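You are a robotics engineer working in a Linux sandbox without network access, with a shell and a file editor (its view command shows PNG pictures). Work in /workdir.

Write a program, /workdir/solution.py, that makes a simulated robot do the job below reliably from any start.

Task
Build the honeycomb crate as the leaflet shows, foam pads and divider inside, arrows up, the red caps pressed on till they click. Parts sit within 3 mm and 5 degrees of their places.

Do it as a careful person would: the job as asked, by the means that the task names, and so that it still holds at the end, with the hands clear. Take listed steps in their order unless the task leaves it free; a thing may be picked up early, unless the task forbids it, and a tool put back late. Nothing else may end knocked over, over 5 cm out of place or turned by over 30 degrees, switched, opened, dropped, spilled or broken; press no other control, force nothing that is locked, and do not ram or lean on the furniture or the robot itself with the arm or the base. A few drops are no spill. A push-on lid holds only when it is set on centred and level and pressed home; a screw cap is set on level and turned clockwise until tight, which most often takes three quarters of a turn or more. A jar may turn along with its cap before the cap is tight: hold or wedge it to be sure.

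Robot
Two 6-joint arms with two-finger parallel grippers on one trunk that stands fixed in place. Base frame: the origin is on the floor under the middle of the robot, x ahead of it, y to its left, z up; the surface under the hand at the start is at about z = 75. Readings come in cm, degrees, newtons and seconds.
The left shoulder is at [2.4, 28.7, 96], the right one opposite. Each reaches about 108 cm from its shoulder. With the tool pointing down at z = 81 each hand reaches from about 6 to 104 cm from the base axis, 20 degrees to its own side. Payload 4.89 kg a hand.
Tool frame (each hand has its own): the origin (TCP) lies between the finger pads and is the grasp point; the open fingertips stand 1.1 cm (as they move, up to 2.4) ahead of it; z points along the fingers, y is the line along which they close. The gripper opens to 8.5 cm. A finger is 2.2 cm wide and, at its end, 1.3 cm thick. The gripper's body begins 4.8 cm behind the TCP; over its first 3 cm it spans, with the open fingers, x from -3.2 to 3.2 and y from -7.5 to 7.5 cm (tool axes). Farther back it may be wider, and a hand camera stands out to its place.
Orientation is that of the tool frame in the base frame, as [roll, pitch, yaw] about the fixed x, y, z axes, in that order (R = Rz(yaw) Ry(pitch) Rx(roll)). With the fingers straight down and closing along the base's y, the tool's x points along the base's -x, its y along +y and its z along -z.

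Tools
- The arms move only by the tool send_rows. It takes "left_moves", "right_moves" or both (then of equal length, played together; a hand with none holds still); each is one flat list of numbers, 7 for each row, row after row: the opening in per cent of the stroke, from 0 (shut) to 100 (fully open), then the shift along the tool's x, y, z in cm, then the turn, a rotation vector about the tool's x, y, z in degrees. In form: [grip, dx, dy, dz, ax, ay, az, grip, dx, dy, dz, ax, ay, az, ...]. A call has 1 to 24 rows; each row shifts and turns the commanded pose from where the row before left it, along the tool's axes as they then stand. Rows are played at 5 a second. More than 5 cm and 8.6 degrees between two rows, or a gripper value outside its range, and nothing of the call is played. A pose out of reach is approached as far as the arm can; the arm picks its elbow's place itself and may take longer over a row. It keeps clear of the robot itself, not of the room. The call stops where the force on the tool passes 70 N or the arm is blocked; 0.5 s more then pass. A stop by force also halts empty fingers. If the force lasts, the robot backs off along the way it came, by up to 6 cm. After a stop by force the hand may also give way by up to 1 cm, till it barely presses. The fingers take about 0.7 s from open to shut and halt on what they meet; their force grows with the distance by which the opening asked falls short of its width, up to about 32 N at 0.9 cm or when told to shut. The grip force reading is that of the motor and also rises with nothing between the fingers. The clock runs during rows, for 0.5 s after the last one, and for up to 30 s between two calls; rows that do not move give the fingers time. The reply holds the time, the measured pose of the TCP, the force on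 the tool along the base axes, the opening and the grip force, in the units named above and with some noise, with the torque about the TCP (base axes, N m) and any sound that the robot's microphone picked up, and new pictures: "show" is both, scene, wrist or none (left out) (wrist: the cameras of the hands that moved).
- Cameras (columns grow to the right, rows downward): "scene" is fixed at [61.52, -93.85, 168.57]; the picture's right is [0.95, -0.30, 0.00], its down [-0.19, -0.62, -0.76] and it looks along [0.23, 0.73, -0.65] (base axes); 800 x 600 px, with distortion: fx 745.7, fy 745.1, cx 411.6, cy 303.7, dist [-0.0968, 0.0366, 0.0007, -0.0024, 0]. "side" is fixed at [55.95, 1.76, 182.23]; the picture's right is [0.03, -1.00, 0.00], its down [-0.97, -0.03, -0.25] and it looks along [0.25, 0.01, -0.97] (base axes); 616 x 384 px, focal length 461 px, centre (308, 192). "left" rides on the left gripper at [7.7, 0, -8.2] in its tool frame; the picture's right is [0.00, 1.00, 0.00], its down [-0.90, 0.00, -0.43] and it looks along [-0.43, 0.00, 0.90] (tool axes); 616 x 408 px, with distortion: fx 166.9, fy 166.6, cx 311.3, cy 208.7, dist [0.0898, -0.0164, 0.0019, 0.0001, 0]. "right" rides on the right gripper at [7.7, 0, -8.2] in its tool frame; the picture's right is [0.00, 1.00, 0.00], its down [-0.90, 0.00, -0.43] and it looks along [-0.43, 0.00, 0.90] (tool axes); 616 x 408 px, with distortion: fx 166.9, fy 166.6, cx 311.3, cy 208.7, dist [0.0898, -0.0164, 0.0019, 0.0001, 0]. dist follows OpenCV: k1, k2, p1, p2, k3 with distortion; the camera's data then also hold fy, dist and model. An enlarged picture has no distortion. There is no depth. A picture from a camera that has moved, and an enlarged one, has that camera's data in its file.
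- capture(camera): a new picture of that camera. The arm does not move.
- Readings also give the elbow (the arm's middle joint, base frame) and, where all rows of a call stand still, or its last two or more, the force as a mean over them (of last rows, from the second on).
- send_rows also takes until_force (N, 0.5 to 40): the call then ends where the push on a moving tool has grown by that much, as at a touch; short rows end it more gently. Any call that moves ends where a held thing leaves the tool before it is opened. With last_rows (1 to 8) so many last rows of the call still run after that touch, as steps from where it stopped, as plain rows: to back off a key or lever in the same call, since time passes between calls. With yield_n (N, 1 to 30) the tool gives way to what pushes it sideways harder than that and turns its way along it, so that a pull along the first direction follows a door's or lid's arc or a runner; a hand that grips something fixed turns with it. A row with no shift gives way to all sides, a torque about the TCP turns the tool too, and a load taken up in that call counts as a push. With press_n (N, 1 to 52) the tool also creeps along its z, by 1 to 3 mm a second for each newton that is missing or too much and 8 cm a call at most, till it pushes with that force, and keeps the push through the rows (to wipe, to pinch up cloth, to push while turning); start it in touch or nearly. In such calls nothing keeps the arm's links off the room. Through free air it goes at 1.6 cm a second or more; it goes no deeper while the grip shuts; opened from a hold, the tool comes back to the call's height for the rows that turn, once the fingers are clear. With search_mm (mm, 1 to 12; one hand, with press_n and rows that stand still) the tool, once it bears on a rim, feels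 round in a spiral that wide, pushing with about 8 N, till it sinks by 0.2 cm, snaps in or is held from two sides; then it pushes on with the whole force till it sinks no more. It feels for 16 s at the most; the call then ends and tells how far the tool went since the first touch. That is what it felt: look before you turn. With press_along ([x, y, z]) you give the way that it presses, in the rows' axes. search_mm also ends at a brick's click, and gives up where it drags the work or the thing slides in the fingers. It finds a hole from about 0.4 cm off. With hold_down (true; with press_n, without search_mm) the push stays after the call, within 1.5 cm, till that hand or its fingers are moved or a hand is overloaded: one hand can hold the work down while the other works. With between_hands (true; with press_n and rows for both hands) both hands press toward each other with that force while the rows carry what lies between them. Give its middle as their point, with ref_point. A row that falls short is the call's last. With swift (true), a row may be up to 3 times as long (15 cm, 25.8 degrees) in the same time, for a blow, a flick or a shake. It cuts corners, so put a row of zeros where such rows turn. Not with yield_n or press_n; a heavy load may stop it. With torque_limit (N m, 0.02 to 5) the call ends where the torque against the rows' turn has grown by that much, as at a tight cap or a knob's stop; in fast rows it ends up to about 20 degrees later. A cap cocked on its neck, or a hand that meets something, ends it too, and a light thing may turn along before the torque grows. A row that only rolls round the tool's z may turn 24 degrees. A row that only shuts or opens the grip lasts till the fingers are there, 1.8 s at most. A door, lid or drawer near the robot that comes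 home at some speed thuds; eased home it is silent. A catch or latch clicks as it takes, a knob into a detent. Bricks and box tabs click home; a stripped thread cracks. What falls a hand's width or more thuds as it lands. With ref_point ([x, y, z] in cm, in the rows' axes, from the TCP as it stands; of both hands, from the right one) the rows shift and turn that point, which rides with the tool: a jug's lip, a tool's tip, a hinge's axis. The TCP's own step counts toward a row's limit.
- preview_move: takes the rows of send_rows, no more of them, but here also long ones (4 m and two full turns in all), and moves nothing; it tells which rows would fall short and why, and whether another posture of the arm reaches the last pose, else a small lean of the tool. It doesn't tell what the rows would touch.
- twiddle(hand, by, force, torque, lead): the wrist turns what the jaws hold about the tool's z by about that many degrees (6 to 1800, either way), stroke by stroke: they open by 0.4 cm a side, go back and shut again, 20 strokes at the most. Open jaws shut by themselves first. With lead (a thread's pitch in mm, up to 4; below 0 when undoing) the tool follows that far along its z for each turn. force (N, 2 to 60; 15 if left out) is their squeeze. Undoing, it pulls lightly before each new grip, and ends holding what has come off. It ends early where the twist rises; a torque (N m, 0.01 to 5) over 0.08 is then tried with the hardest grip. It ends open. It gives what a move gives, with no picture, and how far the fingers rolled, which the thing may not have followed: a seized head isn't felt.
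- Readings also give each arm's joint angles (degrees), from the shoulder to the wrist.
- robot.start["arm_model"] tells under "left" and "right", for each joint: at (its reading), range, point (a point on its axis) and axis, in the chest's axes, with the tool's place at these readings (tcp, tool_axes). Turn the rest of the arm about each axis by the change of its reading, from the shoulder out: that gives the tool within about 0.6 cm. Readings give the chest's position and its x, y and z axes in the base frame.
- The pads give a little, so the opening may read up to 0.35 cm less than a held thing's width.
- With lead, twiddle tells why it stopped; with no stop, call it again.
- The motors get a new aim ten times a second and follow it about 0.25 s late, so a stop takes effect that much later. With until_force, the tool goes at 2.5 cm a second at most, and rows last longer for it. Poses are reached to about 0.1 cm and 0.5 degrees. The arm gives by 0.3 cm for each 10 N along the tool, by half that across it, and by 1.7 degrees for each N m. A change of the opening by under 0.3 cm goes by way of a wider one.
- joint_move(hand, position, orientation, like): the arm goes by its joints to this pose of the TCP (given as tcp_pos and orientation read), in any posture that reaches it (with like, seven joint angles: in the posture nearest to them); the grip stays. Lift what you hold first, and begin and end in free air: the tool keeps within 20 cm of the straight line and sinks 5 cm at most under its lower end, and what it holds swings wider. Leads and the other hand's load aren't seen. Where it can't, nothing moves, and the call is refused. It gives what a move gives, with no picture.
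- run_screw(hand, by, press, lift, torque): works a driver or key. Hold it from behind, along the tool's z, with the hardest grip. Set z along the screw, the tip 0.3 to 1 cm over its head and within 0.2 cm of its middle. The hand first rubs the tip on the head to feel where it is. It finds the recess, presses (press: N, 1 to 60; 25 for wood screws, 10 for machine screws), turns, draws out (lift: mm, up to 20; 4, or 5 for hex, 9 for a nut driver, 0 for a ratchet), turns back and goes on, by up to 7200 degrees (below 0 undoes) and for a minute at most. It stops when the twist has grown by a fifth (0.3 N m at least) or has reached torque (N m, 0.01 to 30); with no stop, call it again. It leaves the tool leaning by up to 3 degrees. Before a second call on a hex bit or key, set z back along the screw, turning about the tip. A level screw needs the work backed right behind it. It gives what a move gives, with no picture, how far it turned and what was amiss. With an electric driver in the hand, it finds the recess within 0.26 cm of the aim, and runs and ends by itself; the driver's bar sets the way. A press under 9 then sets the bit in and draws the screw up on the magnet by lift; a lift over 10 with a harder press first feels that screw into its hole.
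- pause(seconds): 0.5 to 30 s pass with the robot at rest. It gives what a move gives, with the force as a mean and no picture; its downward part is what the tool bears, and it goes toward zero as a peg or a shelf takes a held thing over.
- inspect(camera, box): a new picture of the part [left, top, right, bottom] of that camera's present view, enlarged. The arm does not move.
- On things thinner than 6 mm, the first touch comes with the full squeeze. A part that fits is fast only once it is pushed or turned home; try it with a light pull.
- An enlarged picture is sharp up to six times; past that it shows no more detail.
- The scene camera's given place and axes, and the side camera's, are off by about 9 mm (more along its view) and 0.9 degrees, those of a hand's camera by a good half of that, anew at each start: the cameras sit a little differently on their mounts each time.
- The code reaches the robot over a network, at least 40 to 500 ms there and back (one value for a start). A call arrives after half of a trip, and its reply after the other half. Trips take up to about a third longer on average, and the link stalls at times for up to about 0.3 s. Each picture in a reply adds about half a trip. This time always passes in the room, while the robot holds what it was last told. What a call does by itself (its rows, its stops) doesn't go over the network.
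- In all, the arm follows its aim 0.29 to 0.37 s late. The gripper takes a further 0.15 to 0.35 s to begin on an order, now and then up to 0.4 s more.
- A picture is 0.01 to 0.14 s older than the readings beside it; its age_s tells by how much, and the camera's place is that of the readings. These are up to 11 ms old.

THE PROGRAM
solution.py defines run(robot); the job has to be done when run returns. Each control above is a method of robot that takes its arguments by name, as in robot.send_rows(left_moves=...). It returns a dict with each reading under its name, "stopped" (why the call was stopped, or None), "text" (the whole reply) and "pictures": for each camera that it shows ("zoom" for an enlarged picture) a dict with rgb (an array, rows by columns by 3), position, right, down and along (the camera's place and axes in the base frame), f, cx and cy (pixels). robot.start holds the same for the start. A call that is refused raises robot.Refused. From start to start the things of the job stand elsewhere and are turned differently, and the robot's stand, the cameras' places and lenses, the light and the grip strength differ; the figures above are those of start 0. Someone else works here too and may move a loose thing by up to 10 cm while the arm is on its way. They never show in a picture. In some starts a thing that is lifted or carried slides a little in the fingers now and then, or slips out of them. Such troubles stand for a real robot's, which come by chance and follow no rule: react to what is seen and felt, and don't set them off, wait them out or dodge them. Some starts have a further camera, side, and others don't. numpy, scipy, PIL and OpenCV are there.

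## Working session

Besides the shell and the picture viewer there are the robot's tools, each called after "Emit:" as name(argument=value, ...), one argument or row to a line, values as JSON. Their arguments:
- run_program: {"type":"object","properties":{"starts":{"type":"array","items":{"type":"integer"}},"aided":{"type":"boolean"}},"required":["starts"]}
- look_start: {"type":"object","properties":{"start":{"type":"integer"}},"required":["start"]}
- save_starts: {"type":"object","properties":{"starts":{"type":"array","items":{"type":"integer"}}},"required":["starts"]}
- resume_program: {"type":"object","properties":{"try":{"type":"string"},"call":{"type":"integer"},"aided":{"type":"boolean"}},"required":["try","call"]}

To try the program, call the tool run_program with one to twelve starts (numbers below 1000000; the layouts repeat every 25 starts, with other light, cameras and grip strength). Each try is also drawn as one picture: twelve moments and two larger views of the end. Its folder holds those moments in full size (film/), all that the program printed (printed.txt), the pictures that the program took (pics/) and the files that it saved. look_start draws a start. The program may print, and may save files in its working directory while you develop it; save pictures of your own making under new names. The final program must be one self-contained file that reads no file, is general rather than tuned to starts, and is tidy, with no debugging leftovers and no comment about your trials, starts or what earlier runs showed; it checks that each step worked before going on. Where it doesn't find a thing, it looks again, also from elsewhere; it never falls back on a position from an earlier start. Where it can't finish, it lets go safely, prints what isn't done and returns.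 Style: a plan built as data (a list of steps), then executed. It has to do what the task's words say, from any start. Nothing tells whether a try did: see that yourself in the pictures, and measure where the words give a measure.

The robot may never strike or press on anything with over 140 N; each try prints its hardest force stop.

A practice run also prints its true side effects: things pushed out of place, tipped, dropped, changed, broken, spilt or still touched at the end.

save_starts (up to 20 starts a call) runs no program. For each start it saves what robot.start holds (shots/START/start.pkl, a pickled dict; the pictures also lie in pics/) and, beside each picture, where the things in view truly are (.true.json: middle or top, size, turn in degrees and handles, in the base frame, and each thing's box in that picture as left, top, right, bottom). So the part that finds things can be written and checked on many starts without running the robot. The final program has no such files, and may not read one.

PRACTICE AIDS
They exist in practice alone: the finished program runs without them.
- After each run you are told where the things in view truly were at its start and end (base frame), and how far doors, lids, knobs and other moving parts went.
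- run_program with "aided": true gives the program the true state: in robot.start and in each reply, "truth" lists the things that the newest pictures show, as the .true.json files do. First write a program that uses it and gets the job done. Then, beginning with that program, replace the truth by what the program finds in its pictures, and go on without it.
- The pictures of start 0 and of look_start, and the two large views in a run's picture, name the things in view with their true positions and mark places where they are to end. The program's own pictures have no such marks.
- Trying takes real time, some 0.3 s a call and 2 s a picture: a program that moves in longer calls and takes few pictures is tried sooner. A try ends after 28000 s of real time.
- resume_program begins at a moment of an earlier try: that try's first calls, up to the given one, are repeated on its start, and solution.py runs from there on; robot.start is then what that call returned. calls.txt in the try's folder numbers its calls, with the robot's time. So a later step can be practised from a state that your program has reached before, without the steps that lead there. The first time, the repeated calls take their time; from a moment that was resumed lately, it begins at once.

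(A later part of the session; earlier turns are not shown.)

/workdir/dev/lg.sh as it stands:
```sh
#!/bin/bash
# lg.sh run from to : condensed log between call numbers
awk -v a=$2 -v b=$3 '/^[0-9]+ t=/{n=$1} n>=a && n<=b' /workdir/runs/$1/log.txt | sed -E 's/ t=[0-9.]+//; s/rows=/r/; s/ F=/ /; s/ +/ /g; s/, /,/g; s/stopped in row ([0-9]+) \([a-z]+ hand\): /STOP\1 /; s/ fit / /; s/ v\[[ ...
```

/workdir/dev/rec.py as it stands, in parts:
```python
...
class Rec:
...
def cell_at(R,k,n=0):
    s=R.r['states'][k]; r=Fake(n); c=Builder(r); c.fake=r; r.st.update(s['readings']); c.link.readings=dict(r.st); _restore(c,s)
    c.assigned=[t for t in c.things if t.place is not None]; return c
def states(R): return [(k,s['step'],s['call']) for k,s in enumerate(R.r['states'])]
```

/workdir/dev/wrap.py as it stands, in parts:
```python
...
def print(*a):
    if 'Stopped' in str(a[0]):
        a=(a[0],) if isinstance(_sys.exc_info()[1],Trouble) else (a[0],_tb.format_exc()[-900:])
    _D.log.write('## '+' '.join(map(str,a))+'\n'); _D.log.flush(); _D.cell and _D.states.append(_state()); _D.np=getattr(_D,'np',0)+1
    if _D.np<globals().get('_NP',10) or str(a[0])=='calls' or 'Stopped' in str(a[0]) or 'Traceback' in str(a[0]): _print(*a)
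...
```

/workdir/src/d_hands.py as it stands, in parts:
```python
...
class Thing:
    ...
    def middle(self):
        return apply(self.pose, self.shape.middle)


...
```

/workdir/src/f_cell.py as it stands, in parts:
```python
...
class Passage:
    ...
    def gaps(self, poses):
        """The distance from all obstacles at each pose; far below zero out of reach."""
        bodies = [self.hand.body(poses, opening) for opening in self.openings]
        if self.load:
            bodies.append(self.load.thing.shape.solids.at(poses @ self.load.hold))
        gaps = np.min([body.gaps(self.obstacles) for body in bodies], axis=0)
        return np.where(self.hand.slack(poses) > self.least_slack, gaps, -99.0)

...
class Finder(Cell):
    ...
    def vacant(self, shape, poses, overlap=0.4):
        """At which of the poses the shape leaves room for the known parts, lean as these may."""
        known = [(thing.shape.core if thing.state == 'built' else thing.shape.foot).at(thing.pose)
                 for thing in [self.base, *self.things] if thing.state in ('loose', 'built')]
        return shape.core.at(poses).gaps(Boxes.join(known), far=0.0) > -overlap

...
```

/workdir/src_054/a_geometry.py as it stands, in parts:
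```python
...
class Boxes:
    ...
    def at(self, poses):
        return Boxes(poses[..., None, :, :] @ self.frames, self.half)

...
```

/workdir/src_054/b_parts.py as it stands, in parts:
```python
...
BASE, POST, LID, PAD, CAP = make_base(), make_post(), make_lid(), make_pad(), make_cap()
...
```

```bash
cd /workdir && dev/lg.sh 055_start30 153 292 120 | grep -v '^[0-9]' | grep -v "^ fit.*base" | head -70; echo; echo =====35; dev/lg.sh 055_start35 132 240 120 | grep -v '^[0-9]' | head -40
```

```text
## DROP post row 11
## the post slipped out of the fingers; trying again
 fit100 long wall [ 79.32 -24.66 76.01 -11.44 1.31 88.62] e=0.91 c=0.95 err [-0.37 -0.03 0.08] tilt 11.5/12
 fit101 divider [ 73.04 -24.82 75.87 0.29 0.91 90.01] e=0.88 c=0.77 err [ 0.06 -0.25 0.12] tilt 1.0/0
 fit102 post [ 86.6 -4.62 90.82 6.07 8.09 148.34] e=0.22 c=0.00 err [-5.07 12.24 14.95] tilt 10.1/0
 fit103 post [ 89.05 -23.36 75.98 9.39 -8.89 79.49] e=0.25 c=0.00 err [-1.05 -3.88 0.24] tilt 12.9/0
 fit104 post [ 80.27 14.5 81.03 11.59 -11.15 176.19] e=0.16 c=0.00 err [12.4 1.19 0.75] tilt 16.0/0
 fit105 discover post [ 82.65 -12.48 77.09 96.91 86.38 -86.66] e=0.90 c=0.86 err [-0.01 -0.07 0.03] tilt 90.4/90
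 fit106 discover post [ 82.65 -12.48 76.91 89.69 -4.17 -93.51] e=0.63 c=0.93 err [-0.02 0. 1.04] tilt 89.7/90
 fit107 discover post [ 82.65 -12.48 77.09 96.79 86.4 -86.77] e=0.90 c=0.86 err [-0.02 -0.07 0.03] tilt 90.4/90
 fit108 discover post [ 82.66 -12.48 77.09 97.21 86.33 -86.36] e=0.90 c=0.86 err [-0.01 -0.07 0.03] tilt 90.5/90
 fit109 discover post [ 90.25 -19.18 75.74 0. 0. 145.99] e=0.51 c=0.77 err [-1.02 0.67 -0.01] tilt 0.0/0
 fit110 post [ 82.67 -12.48 77.06 79.87 88.78 -103.59] e=0.88 c=0.84 err [-0.01 -0.05 0.04] tilt 89.8/90
 fit111 post [ 82.68 -12.48 77.04 -176.52 90. 0. ] e=0.87 c=0.84 err [ 0. -0.05 -0.01] tilt 90.0/90
 fit112 post [ 82.64 -12.46 77.09 96.91 86.38 -86.55] e=0.79 c=0.84 err [-0.03 -0.07 0.03] tilt 90.4/90
 fit113 post [ 82.68 -12.48 77.06 90. -0.23 -93.48] e=0.58 c=0.81 err [ 0. -0.04 1.11] tilt 90.0/90
 fit114 post [ 82.68 -12.49 77.13 -90. -89.28 86.52] e=0.41 c=0.62 err [0.07 1.05 1.17] tilt 90.0/90
 fit115 post [ 82.68 -12.49 77.12 -90. 0.19 86.52] e=0.63 c=0.69 err [0.07 1.05 0.07] tilt 90.0/90
 fit117 pad [78.95 3.97 80.26 0.58 0.39 89.52] e=0.93 c=0.97 err [ 0.06 -0.02 -0.06] tilt 0.7/0
 fit118 pad [78.97 3.97 80.24 0. 0. 89.65] e=0.92 c=0.97 err [ 0.07 -0.03 -0.08] tilt 0.0/0
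 fit119 pad [71.6 4.04 80.28 -0.96 -0.04 89.96] e=0.89 c=0.98 err [-0.02 -0.06 -0.05] tilt 1.0/0
 fit120 pad [71.59 4.04 80.24 0. 0. 89.95] e=0.89 c=0.98 err [-0.01 -0.06 -0.08] tilt 0.0/0
 fit121 post [ 68.11 14.65 80.21 -0.02 0.33 -89.83] e=0.89 c=0.88 err [ 0.06 0.07 -0.04] tilt 0.3/0
 fit122 post [ 90.04 -15.53 75.74 0. 0. -90.49] e=0.90 c=0.60 err [ 0.08 -0.08 -0.01] tilt 0.0/0
 fit123 post [ 90.04 -15.56 75.74 0. 0. -0.05] e=0.63 c=0.32 err [ 0.09 0.99 -0.01] tilt 0.0/0
 fit124 post [ 90.05 -15.54 75.74 0. 0. 90.59] e=0.47 c=0.26 err [-1. 1. -0.01] tilt 0.0/0
 fit125 post [ 90.04 -15.53 75.74 0. 0. 179.79] e=0.68 c=0.42 err [-1.01 -0.08 -0.01] tilt 0.0/0
## #186 R [87.5,-4.6,98.81] [ 0.4 0. -0.2] ['heard: thud']
## DROP post row 17
## the post slipped out of the fingers; trying again
 fit126 long wall [ 79.65 -24.47 75.88 -12.31 -0.12 89.88] e=0.95 c=0.93 err [-0.11 0.02 -0.06] tilt 12.3/12
 fit127 divider [ 72.82 -24.48 75.92 -0.04 -0.58 88.38] e=0.88 c=0.72 err [-0.18 -0.03 0.17] tilt 0.6/0
 fit128 post [ 92.77 -1.08 91.63 21.27 -43.7 -0.33] e=0.21 c=0.03 err [ 1.43 1.15 16.43] tilt 47.6/55
 fit129 post [ 89.52 -17.2 76.91 4.04 -5.26 -87.59] e=0.31 c=0.26 err [-0.88 2.84 1.2 ] tilt 6.6/0
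 fit130 post [ 84.56 13.1 80.78 7.6 12. -165.95] e=0.14 c=0.00 err [14.08 -1.07 0.29] tilt 14.2/0
 fit131 discover post [ 92.37 -4.7 75.81 54.86 -2.63 -102.23] e=0.79 c=0.90 err [ 0.03 -0.02 -0.06] tilt 54.9/55
 fit132 discover post [ 92.37 -4.69 75.81 54.86 -2.5 -102.26] e=0.79 c=0.90 err [ 0.03 -0.02 -0.06] tilt 54.9/55
 fit133 discover post [ 92.37 -4.69 75.81 54.86 -2.51 -102.26] e=0.79 c=0.90 err [ 0.03 -0.02 -0.06] tilt 54.9/55
 fit134 discover post [ 84.47 -2.72 81.54 175.72 -54.76 -8.81] e=0.78 c=0.93 err [ 2.21 -0.57 -1.64] tilt 125.1/55
 fit135 discover post [ 85.23 -3.26 75.74 0. 0. -101.04] e=0.34 c=0.91 err [-1.84 0.1 2.09] tilt 0.0/55
 fit136 divider [ 72.69 -24.7 76.06 -0.76 1.54 87.36] e=0.93 c=0.56 err [-0.36 -0.09 0.3 ] tilt 1.7/0
 fit137 post [ 91.66 -1.71 92.85 12.92 -46.07 9.19] e=0.33 c=0.05 err [ 0.19 0.75 17.63] tilt 47.5/55
 fit138 post [ 87.83 -17.46 76.91 -12.58 -9.27 -92.63] e=0.27 c=0.21 err [-0.73 2.89 0.9 ] tilt 15.6/0
 fit139 post [ 84.3 12.52 80.56 8.94 9.53 -175.07] e=0.16 c=0.00 err [14.07 -1.17 0.14] tilt 13.0/0
 fit140 discover post [ 92.32 -4.7 75.74 54.54 -2.89 -102.25] e=0.82 c=0.94 err [ 0. -0. -0.11] tilt 54.6/55
 fit141 discover post [ 92.34 -4.69 75.76 54.68 -2.83 -102.19] e=0.81 c=0.93 err [ 0.01 0. -0.1 ] tilt 54.7/55
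 fit142 discover post [ 92.34 -4.69 75.76 54.67 -2.83 -102.2 ] e=0.82 c=0.93 err [ 0.01 0. -0.1 ] tilt 54.7/55
 fit143 discover post [ 84.47 -2.71 81.51 175.12 -54.48 -8.18] e=0.78 c=0.94 err [ 2.19 -0.56 -1.69] tilt 125.4/55
 fit144 discover post [ 90.05 -19.36 75.74 0. 0. -142.18] e=0.40 c=0.83 err [-0.54 -0.13 -0.01] tilt 0.0/0
 fit145 post [ 91.69 -1.4 89.91 17.1 -22.96 10.34] e=0.39 c=0.04 err [ 2.54 0.93 15.86] tilt 28.3/55
 fit146 post [ 89.82 -17.77 76.84 4.43 -10.85 -77.34] e=0.67 c=0.67 err [-0.77 2.88 1.1 ] tilt 11.7/0
 fit147 post [ 82.75 14.07 81.1 -8.1 9.56 167.54] e=0.23 c=0.06 err [12.31 -0.99 0.53] tilt 12.5/0
 fit148 discover post [ 92.29 -4.58 75.84 54.5 -2.69 -101.88] e=0.93 c=0.90 err [-0.03 0.07 -0. ] tilt 54.5/55
 fit149 discover post [ 92.29 -4.6 75.83 54.45 -2.81 -101.91] e=0.92 c=0.90 err [-0.03 0.06 -0.01] tilt 54.5/55
 fit150 discover post [ 92.29 -4.58 75.84 54.49 -2.74 -101.84] e=0.92 c=0.90 err [-0.03 0.07 -0.01] tilt 54.5/55
 fit151 discover post [ 84.44 -2.65 81.61 175.45 -54.32 -8.08] e=0.89 c=0.95 err [ 2.16 -0.46 -1.61] tilt 125.6/55
 fit152 discover post [ 85.04 -2.41 75.74 0. 0. 174.56] e=0.45 c=0.65 err [-3.06 1.1 2.09] tilt 0.0/55
 fit153 post [ 84.25 -2.66 81.63 173.5 -54.99 -6.49] e=0.75 c=0.95 err [ 2. -0.53 -1.51] tilt 124.8/55
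 fit154 post [ 83.59 -2.41 75.94 166.09 -90. 0. ] e=0.53 c=0.84 err [ 2.12 -0.47 -3.51] tilt 90.0/55
 fit155 post [ 83.27 -2.41 82.44 176.79 -54.28 -9.71] e=0.63 c=0.88 err [ 0.98 -0.22 -0.79] tilt 125.7/55
 fit156 post [ 84.08 -2.74 81.42 -125.31 -9.52 -97.73] e=0.64 c=0.92 err [ 1.23 -0.61 -2.55] tilt 124.8/55
 fit157 post [ 84.15 -2.75 81.53 -170.2 54.65 177.54] e=0.61 c=0.88 err [ 1.49 0.51 -2.59] tilt 124.8/55
 fit158 post [ 84.25 -2.68 81.65 124.85 4.03 78.4 ] e=0.75 c=0.85 err [ 2.23 0.53 -1.56] tilt 124.8/55
 fit159 divider [ 73.14 -24.71 75.78 -0.31 0.56 89.96] e=0.95 c=0.63 err [ 0.12 -0.17 0.03] tilt 0.6/0
 fit160 post [ 89.18 -4.03 90.78 3.38 -23.67 21.99] e=0.25 c=0.00 err [-0.29 -0.63 16.83] tilt 23.9/55
 fit161 post [ 90.04 -17.51 76.49 10.48 -8.2 -102.01] e=0.32 c=0.23 err [-0.98 2.97 0.75] tilt 13.3/0
 fit162 post [ 82.17 21.32 90.05 -111.9 1.44 -171.35] e=0.10 c=0.00 err [13.95 1.62 0.55] tilt 111.9/0
 fit163 discover post [ 92.24 -4.77 75.72 54.06 -3.62 -101.85] e=0.87 c=0.97 err [-0.03 -0.06 -0.08] tilt 54.1/55
 fit164 discover post [ 92.33 -4.74 75.78 54.65 -2.51 -102.37] e=0.87 c=0.97 err [ 0. -0.06 -0.08] tilt 54.7/55
 fit165 discover post [ 92.32 -4.74 75.78 54.63 -2.51 -102.37] e=0.87 c=0.97 err [-0. -0.06 -0.07] tilt 54.7/55

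=====35
## DROP post row 12
## the post slipped out of the fingers; trying again
 fit88 post [ 89.25 -6.57 92.7 21.12 -6.75 -17.11] e=0.29 c=0.15 err [-1.94 11.78 16.74] tilt 22.1/0
 fit89 post [ 89.59 -17.29 76.73 4.3 -6.15 -80.83] e=0.40 c=0.27 err [-0.86 2.86 1.02] tilt 7.5/0
 fit90 post [ 84.21 11.98 81.28 10.63 9.03 -177.18] e=0.27 c=0.00 err [14.14 -1.47 0.86] tilt 13.9/0
 fit91 discover post [ 96.32 1.02 77.17 -90.06 -11.39 17.76] e=0.85 c=0.92 err [-0. -0.04 -0.06] tilt 90.1/90
 fit92 discover post [ 97.16 1.29 77.36 -90.16 87.18 17.37] e=0.70 c=0.90 err [-0.25 -0.11 -0.02] tilt 90.0/90
 fit93 discover post [ 97.17 1.29 77.35 -89.49 87.18 18.07] e=0.70 c=0.90 err [-0.25 -0.11 -0.02] tilt 90.0/90
 fit94 discover post [ 97.16 1.29 77.36 -91.82 87.36 15.78] e=0.69 c=0.90 err [-0.26 -0.12 -0.02] tilt 90.1/90
 fit95 discover post [ 90.05 -24.34 75.76 0. 0. 173.59] e=0.57 c=0.77 err [-0.05 0.18 0.01] tilt 0.0/0
 fit96 discover post [ 90.09 -24.33 75.76 0. 0. 85.49] e=0.59 c=0.69 err [0.08 1.26 0.01] tilt 0.0/0
 fit97 post [ 93.84 10.69 78.06 -91.69 63.69 -163.63] e=0.44 c=0.83 err [ 1.02 -2.57 0.44] tilt 90.8/90
 fit98 post [93.14 10.46 77.06 72.45 90. 0. ] e=0.67 c=0.73 err [ 0.58 -2.72 -0.29] tilt 90.0/90
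 fit99 post [ 93.83 10.6 77.93 -90.65 58.69 -162.6 ] e=0.43 c=0.83 err [ 0.96 -2.68 0.34] tilt 90.3/90
 fit100 post [93.29 10.51 77.15 90. -8.8 17.55] e=0.63 c=0.94 err [ 0.64 -2.7 0.98] tilt 90.0/90
 fit101 post [ 93.31 10.52 77.11 -90. -81.17 -162.45] e=0.49 c=0.74 err [-0.37 -3.03 0.77] tilt 90.0/90
 fit102 post [ 93.24 10.5 77.12 -90. 5.24 -162.45] e=0.59 c=0.63 err [-0.32 -3.01 -0.27] tilt 90.0/90
 fit103 divider [ 72.93 -24.37 75.71 -0.28 -0.03 90. ] e=0.83 c=0.55 err [-0.09 0.13 -0.04] tilt 0.3/0
 fit104 post [ 91.33 -10.02 91.31 11.13 -29.62 -32.47] e=0.33 c=0.22 err [-1.77 10.82 14.99] tilt 31.5/0
 fit105 post [ 90.09 -17.25 76.07 8.01 -5.95 -94.26] e=0.37 c=0.28 err [-0.74 2.88 0.36] tilt 10.0/0
 fit106 post [ 82.07 14.21 80.38 -4.65 -2.32 -171.17] e=0.22 c=0.00 err [13.44 -0.89 0.08] tilt 5.2/0
 fit107 discover post [ 97.17 1.34 77.32 -89.11 86.73 18.54] e=0.70 c=0.90 err [-0.25 -0.06 -0.05] tilt 89.9/90
 fit108 discover post [ 94.14 10.79 77.37 -90.17 3.41 -162.23] e=0.68 c=0.94 err [ 0.58 -2.71 -0.03] tilt 90.2/90
 fit109 discover post [ 97.17 1.34 77.31 -78.86 86.86 29.2 ] e=0.70 c=0.90 err [-0.29 -0.08 -0. ] tilt 89.4/90
 fit110 discover post [ 94.14 10.79 77.37 -90.17 3.41 -162.22] e=0.68 c=0.94 err [ 0.58 -2.71 -0.03] tilt 90.2/90
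 fit111 discover post [ 89.92 -24.28 75.76 0. 0. 164.38] e=0.61 c=0.71 err [-0.25 0.34 0.01] tilt 0.0/0
 fit112 post [ 94.24 10.84 77.38 -90.07 4.21 -162.21] e=0.59 c=0.92 err [ 0.7 -2.66 -0.01] tilt 90.1/90
 fit113 post [ 94.23 10.64 77.06 -90. 0. -162.03] e=0.44 c=0.90 err [ 0.67 -2.87 -0.29] tilt 90.0/90
 fit114 post [ 94.11 11.09 77.62 -92.95 2.62 -161.98] e=0.51 c=0.94 err [ 0.58 -2.37 -0.08] tilt 92.9/90
 fit115 post [94.27 10.85 77.35 90.71 84.31 18.5 ] e=0.48 c=0.77 err [ 1.78 -2.31 0.05] tilt 90.1/90
 fit116 post [94.25 10.85 77.34 90.07 -5.27 17.79] e=0.34 c=0.76 err [ 1.66 -2.35 1.13] tilt 90.1/90
 fit117 post [ 94.24 10.85 77.39 -90.78 -84.81 -161.43] e=0.39 c=0.94 err [ 0.61 -2.68 1.08] tilt 90.1/90
 fit118 post [ 90.27 -6.35 90.89 23.12 -14.35 -21.67] e=0.21 c=0.21 err [-1.86 12.16 14.79] tilt 27.0/0
 fit119 post [ 89.71 -17.5 76.74 5.06 -8.46 -79.45] e=0.37 c=0.21 err [-0.87 2.89 1.03] tilt 9.9/0
 fit120 post [ 82.25 14.35 80.51 2.82 -1.69 -177.52] e=0.00 c=0.00 err [13.4 0.1 0.29] tilt 3.3/0
 fit121 discover post [ 90.08 -25.23 78.48 -4.61 5.9 89.48] e=0.59 c=0.78 err [-0.47 0.97 2.58] tilt 7.5/0
 fit122 discover post [ 90.04 -26.01 78.95 -12.95 -10.32 15.14] e=0.56 c=0.89 err [-0.49 0.74 2.91] tilt 16.5/0
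 fit123 discover post [ 97.2 1.34 77.39 -80.46 86.94 27.87] e=0.75 c=0.94 err [-0.3 -0.09 0.07] tilt 89.5/90
 fit124 discover post [ 88.96 -24.45 89.25 -175.38 4.96 -171.87] e=0.61 c=0.84 err [-0.54 0.59 0.75] tilt 173.2/0
 fit125 discover post [ 89.72 -24.04 75.76 0. 0. -135.15] e=0.55 c=0.71 err [0.22 0.19 0.01] tilt 0.0/0
```

```bash
cd /workdir && cat src/c_vision.py | sed -n 95,405p
```

```text
        return rays @ self.pose[:3, :3].T

    def cross(self, other, colour):
        """The ends in space of this view's straight edges, were they any of the other view's."""
        rays, (first, second) = self.segments(colour), other.segments(colour).swapaxes(0, 1)
        normals, baseline = unit(np.cross(first, second)), (other.pose - self.pose)[:3, 3]
        rates = np.einsum('nk,mek->nme', normals, rays) + 1e-9
        depths = (normals @ baseline)[:, None, None] / rates
        ends = depths[..., None] * rays
        middles = ends.mean(2) - baseline
        within = (np.cross(first[:, None], middles) * np.cross(middles, second[:, None])).sum(2) > 0
        return ends[within & (depths > 0).all(2)] + self.pose[:3, 3]

    def free_depth(self, others):
        """How far the camera sees, pixel by pixel, before the robot or the other boxes."""
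        columns, rows = (math.ceil(length / COARSE) for length in self.size)
        pixels = (np.mgrid[:rows, :columns].reshape(2, -1).T[:, ::-1] + 0.5) * COARSE
        rays = np.c_[(pixels - self.centre) / self.focal, np.ones(len(pixels))]
        boxes = Boxes.join([self.body, *others]).at(inv(self.pose))
        depth = boxes.first_hits(np.zeros(3), rays).clip(max=1e4).reshape(rows, columns)
        depth = cv2.erode(depth.astype(np.float32), np.ones((3, 3)))
        depth = depth.repeat(COARSE, 0).repeat(COARSE, 1)[:self.size[1], :self.size[0]]
        return np.pad(depth[4:-4, 4:-4], 4, constant_values=-1)

    def nearest_edges(self, pixels, normals, reach):
        """The offset along each normal of the likeliest edge within reach, or nan."""
        steps = np.arange(-reach - 2, reach + 2.1, 0.5)
        profile = 0
        for aside in (-2, -1, 0, 1, 2):
            start = pixels + aside * normals[:, ::-1] * (1, -1)
            spots = (start[:, None] + normals[:, None] * steps[:, None]).astype(np.float32)
            profile = profile + cv2.remap(self.tones, spots, None, cv2.INTER_LINEAR,
                                          borderMode=cv2.BORDER_REPLICATE) / 5
        slope = gaussian_filter1d(profile, 1.0, axis=1, order=1) ** 2
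        slope = np.sqrt((slope / (profile.mean(1, keepdims=True) + 0.01)).mean(2))
        before, here, after = slope[:, :-2], slope[:, 1:-1], slope[:, 2:]
        peak = (here >= before) & (here > after) & (here > 0.6 * self.faint)
        peak &= np.abs(steps[1:-1]) <= reach
        merit = peak * np.sqrt(here) * np.exp(-(steps[1:-1] / reach) ** 2)
        best = np.arange(len(pixels)), merit.argmax(1)
        bend = np.minimum(before[best] - 2 * here[best] + after[best], -1e-9)
        offset = steps[1:-1][best[1]] + 0.25 * (before[best] - after[best]) / bend
        return np.where(peak[best], offset, np.nan)


# ---------------------------------------------------------------- fitting shapes to pictures

@dataclass
class Fit:
    shape: Shape
    pose: np.ndarray
    count: int              # points on edges that are in view
    edges: float            # share of these that the pictures show
    colour: float           # share of the surface in view that has the right colour

    def merit(self):
        return self.count * (self.edges - 0.55 + 0.3 * (self.colour - 0.7))

    def beats(self, other, margin):
        return self.merit() - other.merit() > margin * (self.count + other.count) / 2

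    @property
    def good(self):
        return self.edges > 0.55 and self.colour > 0.45

    @property
    def likely(self):
        return self.good and self.edges > self.shape.proof[0] - 0.14

    @property
    def sure(self):
        return self.edges > self.shape.proof[0] and self.colour > self.shape.proof[1]


class Matcher:
    """Compares poses of one shape with some views, in which the other boxes may hide it."""

    def __init__(self, shape, views, others=()):
        self.shape, self.views = shape, views
        self.depths = [view.free_depth(others) for view in views]

    @staticmethod
    def turned(local, vectors):
        rows = local[:, :3, :3].swapaxes(0, 1).reshape(-1, 3)
        return (rows @ vectors.T.astype(np.float32)).reshape(3, len(local), len(vectors))

    def sight(self, view, free, local, points):
        """Pixel numbers, rays and visibility of the points, for each pose in the camera's frame."""
        x, y, z = self.turned(local, points) + local[:, :3, 3].T[..., None]
        depth = np.maximum(z, 1)
        x, y = x / depth, y / depth
        u, v = ((slope * view.focal + (centre + 0.5)).clip(0, size - 1).astype(np.int32)
                for slope, centre, size in zip((x, y), view.centre, view.size))
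        pixel = v * view.size[0] + u
        return pixel, (x, y, depth), (z > 1) & (depth < free.take(pixel) + 0.5)

    @staticmethod
    def facing(local, points, normals, margin=0.0):
        eyes = -np.einsum('nji,nj->ni', local[:, :3, :3], local[:, :3, 3])
        return eyes @ normals.T.astype(np.float32) > np.float32((points * normals).sum(1) + margin)

    def contours(self, local, some):
        shape = self.shape
        margin = 0.2 * np.linalg.norm(local[:, :3, 3], axis=1)[:, None] * shape.drawn[some]
        left = self.facing(local, shape.points[some], shape.left[some], margin)
        right = self.facing(local, shape.points[some], shape.right[some], margin)
        return (left ^ right) | (left & right & shape.sharp[some])

    def colour_share(self, poses):
        shape, right, count = self.shape, 0.0, 2.0
        for view, free in zip(self.views, self.depths):
            local = (inv(view.pose) @ poses).astype(np.float32)
            for colour, points, normals in shape.coats:
                pixel, _, seen = self.sight(view, free, local, points)
                seen &= self.facing(local, points, normals)
                right = right + (seen & view.colour(colour).take(pixel)).sum(1)
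                count = count + seen.sum(1)
            if shape.halo is not None:
                blue = view.tones[..., 2]
                own = (seen * blue.take(pixel)).sum(1) / (seen.sum(1) + 1e-6)
                pixel, _, seen = self.sight(view, free, local, shape.halo)
                seen &= own[:, None] > 0
                right = right + (seen & (blue.take(pixel) < 0.85 * own[:, None])).sum(1)
                count = count + seen.sum(1)
        return right / count

    def contrast(self, pose):
        """How much darker the shape's marks are, at this pose, than the points beside them."""
        dark, light, normals = self.shape.marks
        ratios = []
        for view, free in zip(self.views, self.depths):
            local = (inv(view.pose) @ pose)[None].astype(np.float32)
            (a, _, seen), (b, _, also) = (self.sight(view, free, local, at) for at in (dark, light))
            seen &= also & self.facing(local, dark, normals, 0.25 * np.linalg.norm(local[0, :3, 3]))
            red = view.tones[..., 0] + 0.02
            ratios += list(np.log(red.take(b[seen]) / red.take(a[seen])))
        return sum(ratios) / (len(ratios) + 2)

    def right_way(self, fit, doubt=0.0):
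        """The fit, turned over if the marks speak for that; in doubt a part stands upright."""
        if self.shape.marks is None:
            return fit
        other = self.shape.tipped(fit.pose, 180)
        evidence = self.contrast(other) - self.contrast(fit.pose) - 0.2 * fit.pose[2, 2]
        return self.judge(other) if evidence > doubt else fit

    def edge_share(self, poses, tolerance, some):
        shape, near, count = self.shape, 0.0, 1e-6
        for view, free in zip(self.views, self.depths):
            local = (inv(view.pose) @ poses).astype(np.float32)
            pixel, (x, y, z), seen = self.sight(view, free, local, shape.points[some])
            contour = self.contours(local, some)
            seen &= contour
            dx, dy, dz = self.turned(local, shape.along[some])
            direction = np.rint(np.arctan2(dy - y * dz, dx - x * dz) * (DIRECTIONS / math.pi))
            layer = direction.astype(np.int32) & (DIRECTIONS - 1)
            off = view.edge_distances(shape.colour).take(layer * free.size + pixel)
            near = near + (seen / (1 + (off / (1 + float(tolerance) * view.focal / z)) ** 2)).sum(1)
            count = count + 0.15 * contour.sum(1) + 0.85 * seen.sum(1)
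        return near / count

    def rate(self, poses, tolerance, some=slice(400)):
        batches = np.array_split(poses, 1 + len(poses) // 300)
        return np.concatenate([self.edge_share(batch, tolerance, some)
                               + 0.5 * self.colour_share(batch) for batch in batches])

    def search(self, pose, pivot, spread, tries=1500):
        """The best rated pose within the spread of shifts and turns about the pivot frame."""
        spread = np.asarray(spread, float)
        grain = np.r_[1, 1, 1, np.full(3, 57 / self.shape.radius)] * (spread > 0)
        free = spread > 0
        first = np.clip((np.prod(spread[free] / grain[free]) / tries) ** (1 / free.sum()), 0.08, 1)

        def poses(steps):
            return pivot @ twist(steps) @ inv(pivot) @ pose

        flock = RANDOM.uniform(-1, 1, (tries, 6)) * spread
        flock[:tries // 5] *= RANDOM.uniform(0, 0.3, (tries // 5, 1))
        for tolerance in np.geomspace(first, 0.03, 7):
            order = np.argsort(-self.rate(poses(flock), tolerance))
            flock = flock[order[:40]]
            a, b, c = (flock[RANDOM.integers(len(flock), size=240)] for _ in range(3))
            jitter = RANDOM.normal(size=a.shape) * RANDOM.uniform(0, 1, (240, 1)) * tolerance
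            young = a + RANDOM.uniform(0, 0.7, (240, 1)) * (b - c) + jitter * grain
            flock = np.r_[flock, young.clip(-spread, spread)]
        return poses(flock[0])

    def matches(self, view, free, pose, reach):
        """The shape's points in view, the edges found for them and the normals of these."""
        shape = self.shape
        local = (inv(view.pose) @ pose)[None].astype(np.float32)
        seen = self.sight(view, free, local, shape.points)[2][0] & self.contours(local, ...)[0]
        seen[seen] = ~shape.hides(inv(local[0])[:3, 3], shape.points[seen])
        points = shape.points[seen]
        pixels = view.project(apply(pose, points))
        along = view.project(apply(pose, points + 0.05 * shape.along[seen])) - pixels
        normals = unit(along)[:, ::-1] * (1, -1)
        offsets = view.nearest_edges(pixels, normals, reach) if len(points) else np.zeros(0)
        found = np.isfinite(offsets)
        edges = pixels + normals * offsets[:, None]
        return points[found], edges[found], normals[found], len(points)

    def all_matches(self, pose, reach):
        return [self.matches(view, free, pose, reach)
                for view, free in zip(self.views, self.depths)]

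    def misfit(self, matches, pose, cameras=None):
        cameras = cameras or [view.pose for view in self.views]
        return np.concatenate([((view.project(apply(pose, points), camera) - edges) * normals
                                ).sum(1) for view, camera, (points, edges, normals, _)
                               in zip(self.views, cameras, matches)])

    def polish(self, pose, pivot, spread):
        """Moves the pose onto the nearest edges, to a fraction of a pixel."""
        spread = np.asarray(spread, float)
        basis = np.diag(spread)[spread > 0]

        def moved(amounts):
            return pivot @ twist(amounts @ basis) @ inv(pivot) @ pose

        amounts = np.zeros(len(basis))
        for reach in (4, 3, 2):
            matches = self.all_matches(moved(amounts), reach)
            amounts = least_squares(lambda a: np.r_[self.misfit(matches, moved(a)), a], amounts,
                                    loss='cauchy', f_scale=reach / 3, max_nfev=8).x
        return self.judge(moved(amounts))

    def judge(self, pose):
        matches = self.all_matches(pose, 2)
        close = np.abs(self.misfit(matches, pose)) < 1.6
        count = 4 + sum(match[3] for match in matches)
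        return Fit(self.shape, pose, count, close.sum() / count,
                   float(self.colour_share(pose[None])[0]))

    def fit(self, pose, spread, pivot=None, tries=1500):
        """The pose near the given one that the views show; by default it turns on the spot."""
        if pivot is None:
            pivot = shift(*apply(pose, self.shape.middle))
        return self.polish(self.search(pose, pivot, spread, tries), pivot, spread)

    def shortlist(self, seeds, tolerance, count):
        """The most promising of many poses, the best first."""
        share = np.concatenate([self.colour_share(batch)
                                for batch in np.array_split(seeds, 1 + len(seeds) // 1000)])
        seeds = seeds[np.argsort(-share)[:min(30000, (share > 0.45).sum())]]
        return seeds[np.argsort(-self.rate(seeds, tolerance, slice(120)))[:count]]

    def breed(self, seeds, possible):
        """Lets each of many rough poses climb toward a better one; the best possible come first."""
        grain = np.r_[1, 1, 1, np.full(3, 57 / self.shape.radius)]
        middle = shift(*self.shape.middle)
        for tolerance in (0.7, 0.55, 0.4, 0.3, 0.22, 0.16):
            seeds = seeds[possible(seeds)][:3000] if len(seeds) else seeds
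            if not len(seeds):
                break
            steps = RANDOM.normal(size=(len(seeds), 12, 6)) * grain * tolerance
            steps[:, 0] = 0
            young = seeds[:, None] @ middle @ twist(steps) @ inv(middle)
            rates = self.rate(young.reshape(-1, 4, 4), tolerance, slice(160)).reshape(-1, 12)
            order = np.argsort(-rates.max(1))[:max(100, len(seeds) // 2)]
            seeds = young[order, rates.argmax(1)[order]]
        fits = [self.polish(seed, seed @ middle, grain / 3) for seed in seeds]
        return np.array([fit.pose for fit in sorted(fits, key=Fit.merit, reverse=True)])

    def discover(self, seeds, spread, count):
        """Fits from the first seeds that lie well apart and from look-alikes, the best first."""
        fits = []
        while len(seeds) and len(fits) < count:
            fits.append(self.fit(seeds[0], spread, tries=500))
            apart = self.shape.distances(seeds, seeds[0]) > max(spread[:2])
            seeds = seeds[apart & (self.shape.distances(seeds, fits[-1].pose) > 1.2)]
        best = max(fits, key=Fit.merit, default=None)
        if best and best.good:
            fits += self.look_alikes(best.pose)
        return sorted(map(self.right_way, fits), key=Fit.merit, reverse=True)

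    def look_alikes(self, pose):
        """Fits of the poses that share most of their edges with the given one."""
        shape = self.shape
        if shape is POST:
            return [self.fit(other, (0.4, 0.4, 0, 0, 0, 6), pose, 300)
                    for other in pose @ spun(4)[1:]]
        return [self.fit(pose, (5, 0.2, 0, 0, 0, 2), pose, 500)] if shape in (PAD, *BOARDS) else []


def calibrate(camera, views, base):
    """Finds how the camera sits on its hand from views of the base; returns the base's fit."""
    camera.error = np.zeros(6)
    matchers = [Matcher(BASE, [view]) for view in views]
    fits = [matcher.fit(base, (2.5, 2.5, 2.5, 0, 0, 3), tries=3000) for matcher in matchers]
    fits = [matcher.polish(fit.pose, base, (1, 1, 1, 1, 1, 1))
            for matcher, fit in zip(matchers, fits)]
    matches = [matcher.all_matches(fit.pose, 2)[0] for matcher, fit in zip(matchers, fits)]
    together = Matcher(BASE, views)

    def placed(values):
        return base @ twist([*values[6:9], 0, 0, values[9]])

    def misfit(values):
        cameras = [view.tool @ CAMERA @ twist(values[:6]) for view in views]
        return np.r_[together.misfit(matches, placed(values), cameras), 0.2 * values[:6]]

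    values = np.zeros(10)
    for reach in (6, 3, 2, 2):
        values = least_squares(misfit, values, loss='cauchy', f_scale=reach / 2).x
        camera.error = values[:6]
        together = Matcher(BASE, views)
        matches = together.all_matches(placed(values), max(2, reach / 2))
    return together.judge(placed(values))
```

```bash
cd /workdir && cat > /tmp/t4.py <<'E'
exec(open('/workdir/dev/rec.py').read())
for run,fit,call in (('055_start30',148,188),('055_start35',91,133)):
    R=Rec(run); k=[k for k,st,n in states(R) if n==call][-1]; c=cell_at(R,k,5); p=R.r['fits'][fit]['result']
    print(run,'vacant',c.vacant(POST,p))
    for t in [c.base,*c.things]:
        if t.state in('loose','built'):
            g=POST.core.at(p).gaps((t.shape.core if t.state=='built' else t.shape.foot).at(t.pose))
            if g[0]<0.3: print('   ',t.shape.name,t.middle.round(1),g)
E
python3 /tmp/t4.py; dev/lg.sh 055_start34 203 305 110 | grep -v '^[0-9]' | grep -v "e=0\.[0-6]" | cut -c1-110 | tail -42
```

```text
055_start30 vacant [False]
    base [75.2  4.  81.4] [0.031]
    cap [92.7 -4.1 75.8] [-1.157]
055_start35 vacant [False]
    cap [95.6  7.7 75.9] [-0.586]
 fit198 base [75.17 4. 80.22 0. 0. 89.91] e=0.94 c=0.96 
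 fit199 pad [78.76 3.84 80.33 3.16 -0.44 90.03] e=0.86 c=0.98 err [-0.08 -0.07 0. ] tilt 3.2/0
 fit200 pad [78.82 3.87 80.22 0. 0. 90.06] e=0.88 c=0.98 err [-0.08 -0.03 -0.1 ] tilt 0.0/0
 fit201 pad [71.38 4.01 80.22 -0.29 -0.46 89.91] e=0.95 c=0.98 err [-0.03 -0.1 -0.1 ] tilt 0.5/0
 fit202 pad [71.37 4.01 80.22 0. 0. 89.99] e=0.95 c=0.98 err [-0.03 -0.09 -0.1 ] tilt 0.0/0
 fit203 long wall [ 79.72 -24.59 75.63 -0.55 0.38 89.89] e=0.97 c=0.94 err [-0.03 0.05 -0.2 ] tilt 0.7/0
 fit204 long wall [ 79.72 -24.59 75.63 -0.55 0.37 89.9 ] e=0.97 c=0.94 err [-0.03 0.05 -0.2 ] tilt 0.7/0
 fit205 long wall [ 79.68 -24.54 75.67 -0.43 0.1 90.06] e=0.96 c=0.96 err [-0.05 0.07 -0.15] tilt 0.4/0
 fit206 long wall [ 79.66 -24.53 75.72 0. -0. 90. ] e=0.96 c=0.96 err [-0.04 0.07 -0.1 ] tilt 0.0/0
 fit207 long wall [ 79.69 -24.56 75.63 -0.55 0.38 90.07] e=0.94 c=0.96 err [-0.06 0.08 -0.2 ] tilt 0.7/0
 fit208 long wall [ 79.66 -24.53 75.72 0. -0. 90. ] e=0.96 c=0.96 err [-0.04 0.07 -0.1 ] tilt 0.0/0
## ~~^^^^^^^
 File "solution.py",line 2375,in straighten
 if not self.drag(thing,spots,way + 0.3 * unit(way),0.1 * np.abs(steps).sum(1)):
 ~~~~~~~~~^^^^^^^^^^^^^^^^^^^^^^^^^^^^^^^^^^^^^^^^^^^^^^^^^^^^^^^^^^^^^^^^^
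 File "solution.py",line 2210,in drag
 hand = self.point_at(thing,tools,way,np.repeat(costs,len(POKING)))
 File "solution.py",line 2158,in point_at
 self.travel(hand,hovering(start,thing),0)
 ~~~~~~~~~~~^^^^^^^^^^^^^^^^^^^^^^^^^^^^^^^^^
 File "solution.py",line 1369,in travel
 if hand.move(*waypoints):
 ~~~~~~~~~^^^^^^^^^^^^
 File "solution.py",line 993,in move
 return any(self.play(poses[first:first + ROWS],**guards)
 for first in range(0,len(poses),ROWS))
 File "solution.py",line 993,in <genexpr>
 return any(self.play(poses[first:first + ROWS],**guards)
 ~~~~~~~~~^^^^^^^^^^^^^^^^^^^^^^^^^^^^^^^^^^^^^
 File "solution.py",line 977,in play
 stopped = self.link.play(self.side,rows,**guards)
 File "solution.py",line 2743,in _play
 return _play0(self,side,rows,**guards)
 File "solution.py",line 873,in play
 self.readings = self.robot.send_rows(**moves,**guards)
 ~~~~~~~~~~~~~~~~~~~~^^^^^^^^^^^^^^^^^^^
 File "solution.py",line 2628,in call
 if _tm.time()-_D.w0>globals().get('_WALL',2100): raise RuntimeError('out of time')
 ^^^^^^^^^^^^^^^^^^^^^^^^^^^^^^^^^
RuntimeError: out of time

## calls 305 pictures 105 cpu 295 clock 1042.1 wall 1508 threads 2
```

```bash
cd /workdir && ls src dev | head -80 && grep -n "def vacant" -A32 src/f_cell.py && grep -n "vacant" src/*.py
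```

```text
dev:
build.sh
cams0.pkl
cases.pkl
cases.py
drop.py
ed.py
ends.py
fake.py
final_042.py
final_047.py
final_054.py
hov.py
keep0.py
kin.py
kin2.py
lg.sh
lib0.py
lib1.py
mc.py
meas1.py
mech1.py
mech2.py
mont.py
offs.py
postdrop.py
rec.py
res.py
sm.sh
t.py
tk.py
tr.py
vis0.py
wallstress.py
wrap.py
x1.py
x2.py
x3.py

src:
a_geometry.py
b_parts.py
c_vision.py
d_hands.py
e_grips.py
f_cell.py
g_choice.py
h_handler.py
i_builder.py
j_plan.py
337:    def vacant(self, shape, poses, overlap=0.4):
338-        """At which of the poses the shape leaves room for the known parts, lean as these may."""
339-        known = [(thing.shape.core if thing.state == 'built' else thing.shape.foot).at(thing.pose)
340-                 for thing in [self.base, *self.things] if thing.state in ('loose', 'built')]
341-        return shape.core.at(poses).gaps(Boxes.join(known), far=0.0) > -overlap
342-
343-    def spot(self, shape, views, centre):
344-        """Yields fits of parts of a shape, not yet known, that stand upright around the centre."""
345-        held_up = shape in STANDING
346-        step = {LID: 1.5, PAD: 1.2, POST: 0.9}.get(shape, 0.7)
347-        spread = (step * 1.3, step * 1.3, 0, 0, 0, {CAP: 0, POST: 25}.get(shape, 8))
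348-        seeds = resting(shape, centre, (17, 15), self.bench + held_up * HOLDER_HEIGHT, step)
349-        seeds = Matcher(shape, views, self.solids()).shortlist(seeds, step / 2, 4000)
350-        while len(seeds):
351-            matcher = Matcher(shape, views, self.solids())
352-            seeds = matcher.shortlist(seeds[self.vacant(shape, seeds)], step / 2, 4000)
353-            fits = [fit for fit in matcher.discover(seeds, spread, 4)
354-                    if fit.good and self.vacant(shape, fit.pose)[0]]
355-            if not fits:
356-                return
357-            yield fits[0]
358-
359-    def stations(self):
360-        """Points to look at, which together cover the bench on both sides of the base."""
361-        return [self.base.pose[:3, 3] + (x, y, 2 - DECK_HEIGHT) for x, y in STATIONS]
362-
363-    def could_rest(self, fit):
364-        """Whether a part would stay as the fit has it: lying on the bench, or touching another."""
365-        shape = fit.shape
366-        points = apply(fit.pose, shape.vertices)
367-        floor = min(points[:, 2].min(), self.bench + HOLDER_HEIGHT)
368-        feet = points[points[:, 2] < max(floor, self.bench) + 0.4] - apply(fit.pose, shape.middle)
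369-        lies = ((feet @ spun(8)[:, :3, 0].T).max(0, initial=-1) > 0).all()
src/f_cell.py:337:    def vacant(self, shape, poses, overlap=0.4):
src/f_cell.py:352:            seeds = matcher.shortlist(seeds[self.vacant(shape, seeds)], step / 2, 4000)
src/f_cell.py:354:                    if fit.good and self.vacant(shape, fit.pose)[0]]
src/f_cell.py:410:                    if not (fit.sure and self.vacant(shape, fit.pose)[0]):
src/f_cell.py:477:        if not any(fit.sure and self.could_rest(fit) and self.vacant(shape, fit.pose)[0]
src/f_cell.py:482:                seeds = matcher.breed(seeds, lambda poses: self.vacant(shape, poses, 0.7))
src/f_cell.py:485:        fits = [fit for fit in fits if fit.good and self.vacant(shape, fit.pose)[0]]
src/f_cell.py:515:            if fit and fit.sure and self.vacant(shape, fit.pose)[0]:
```

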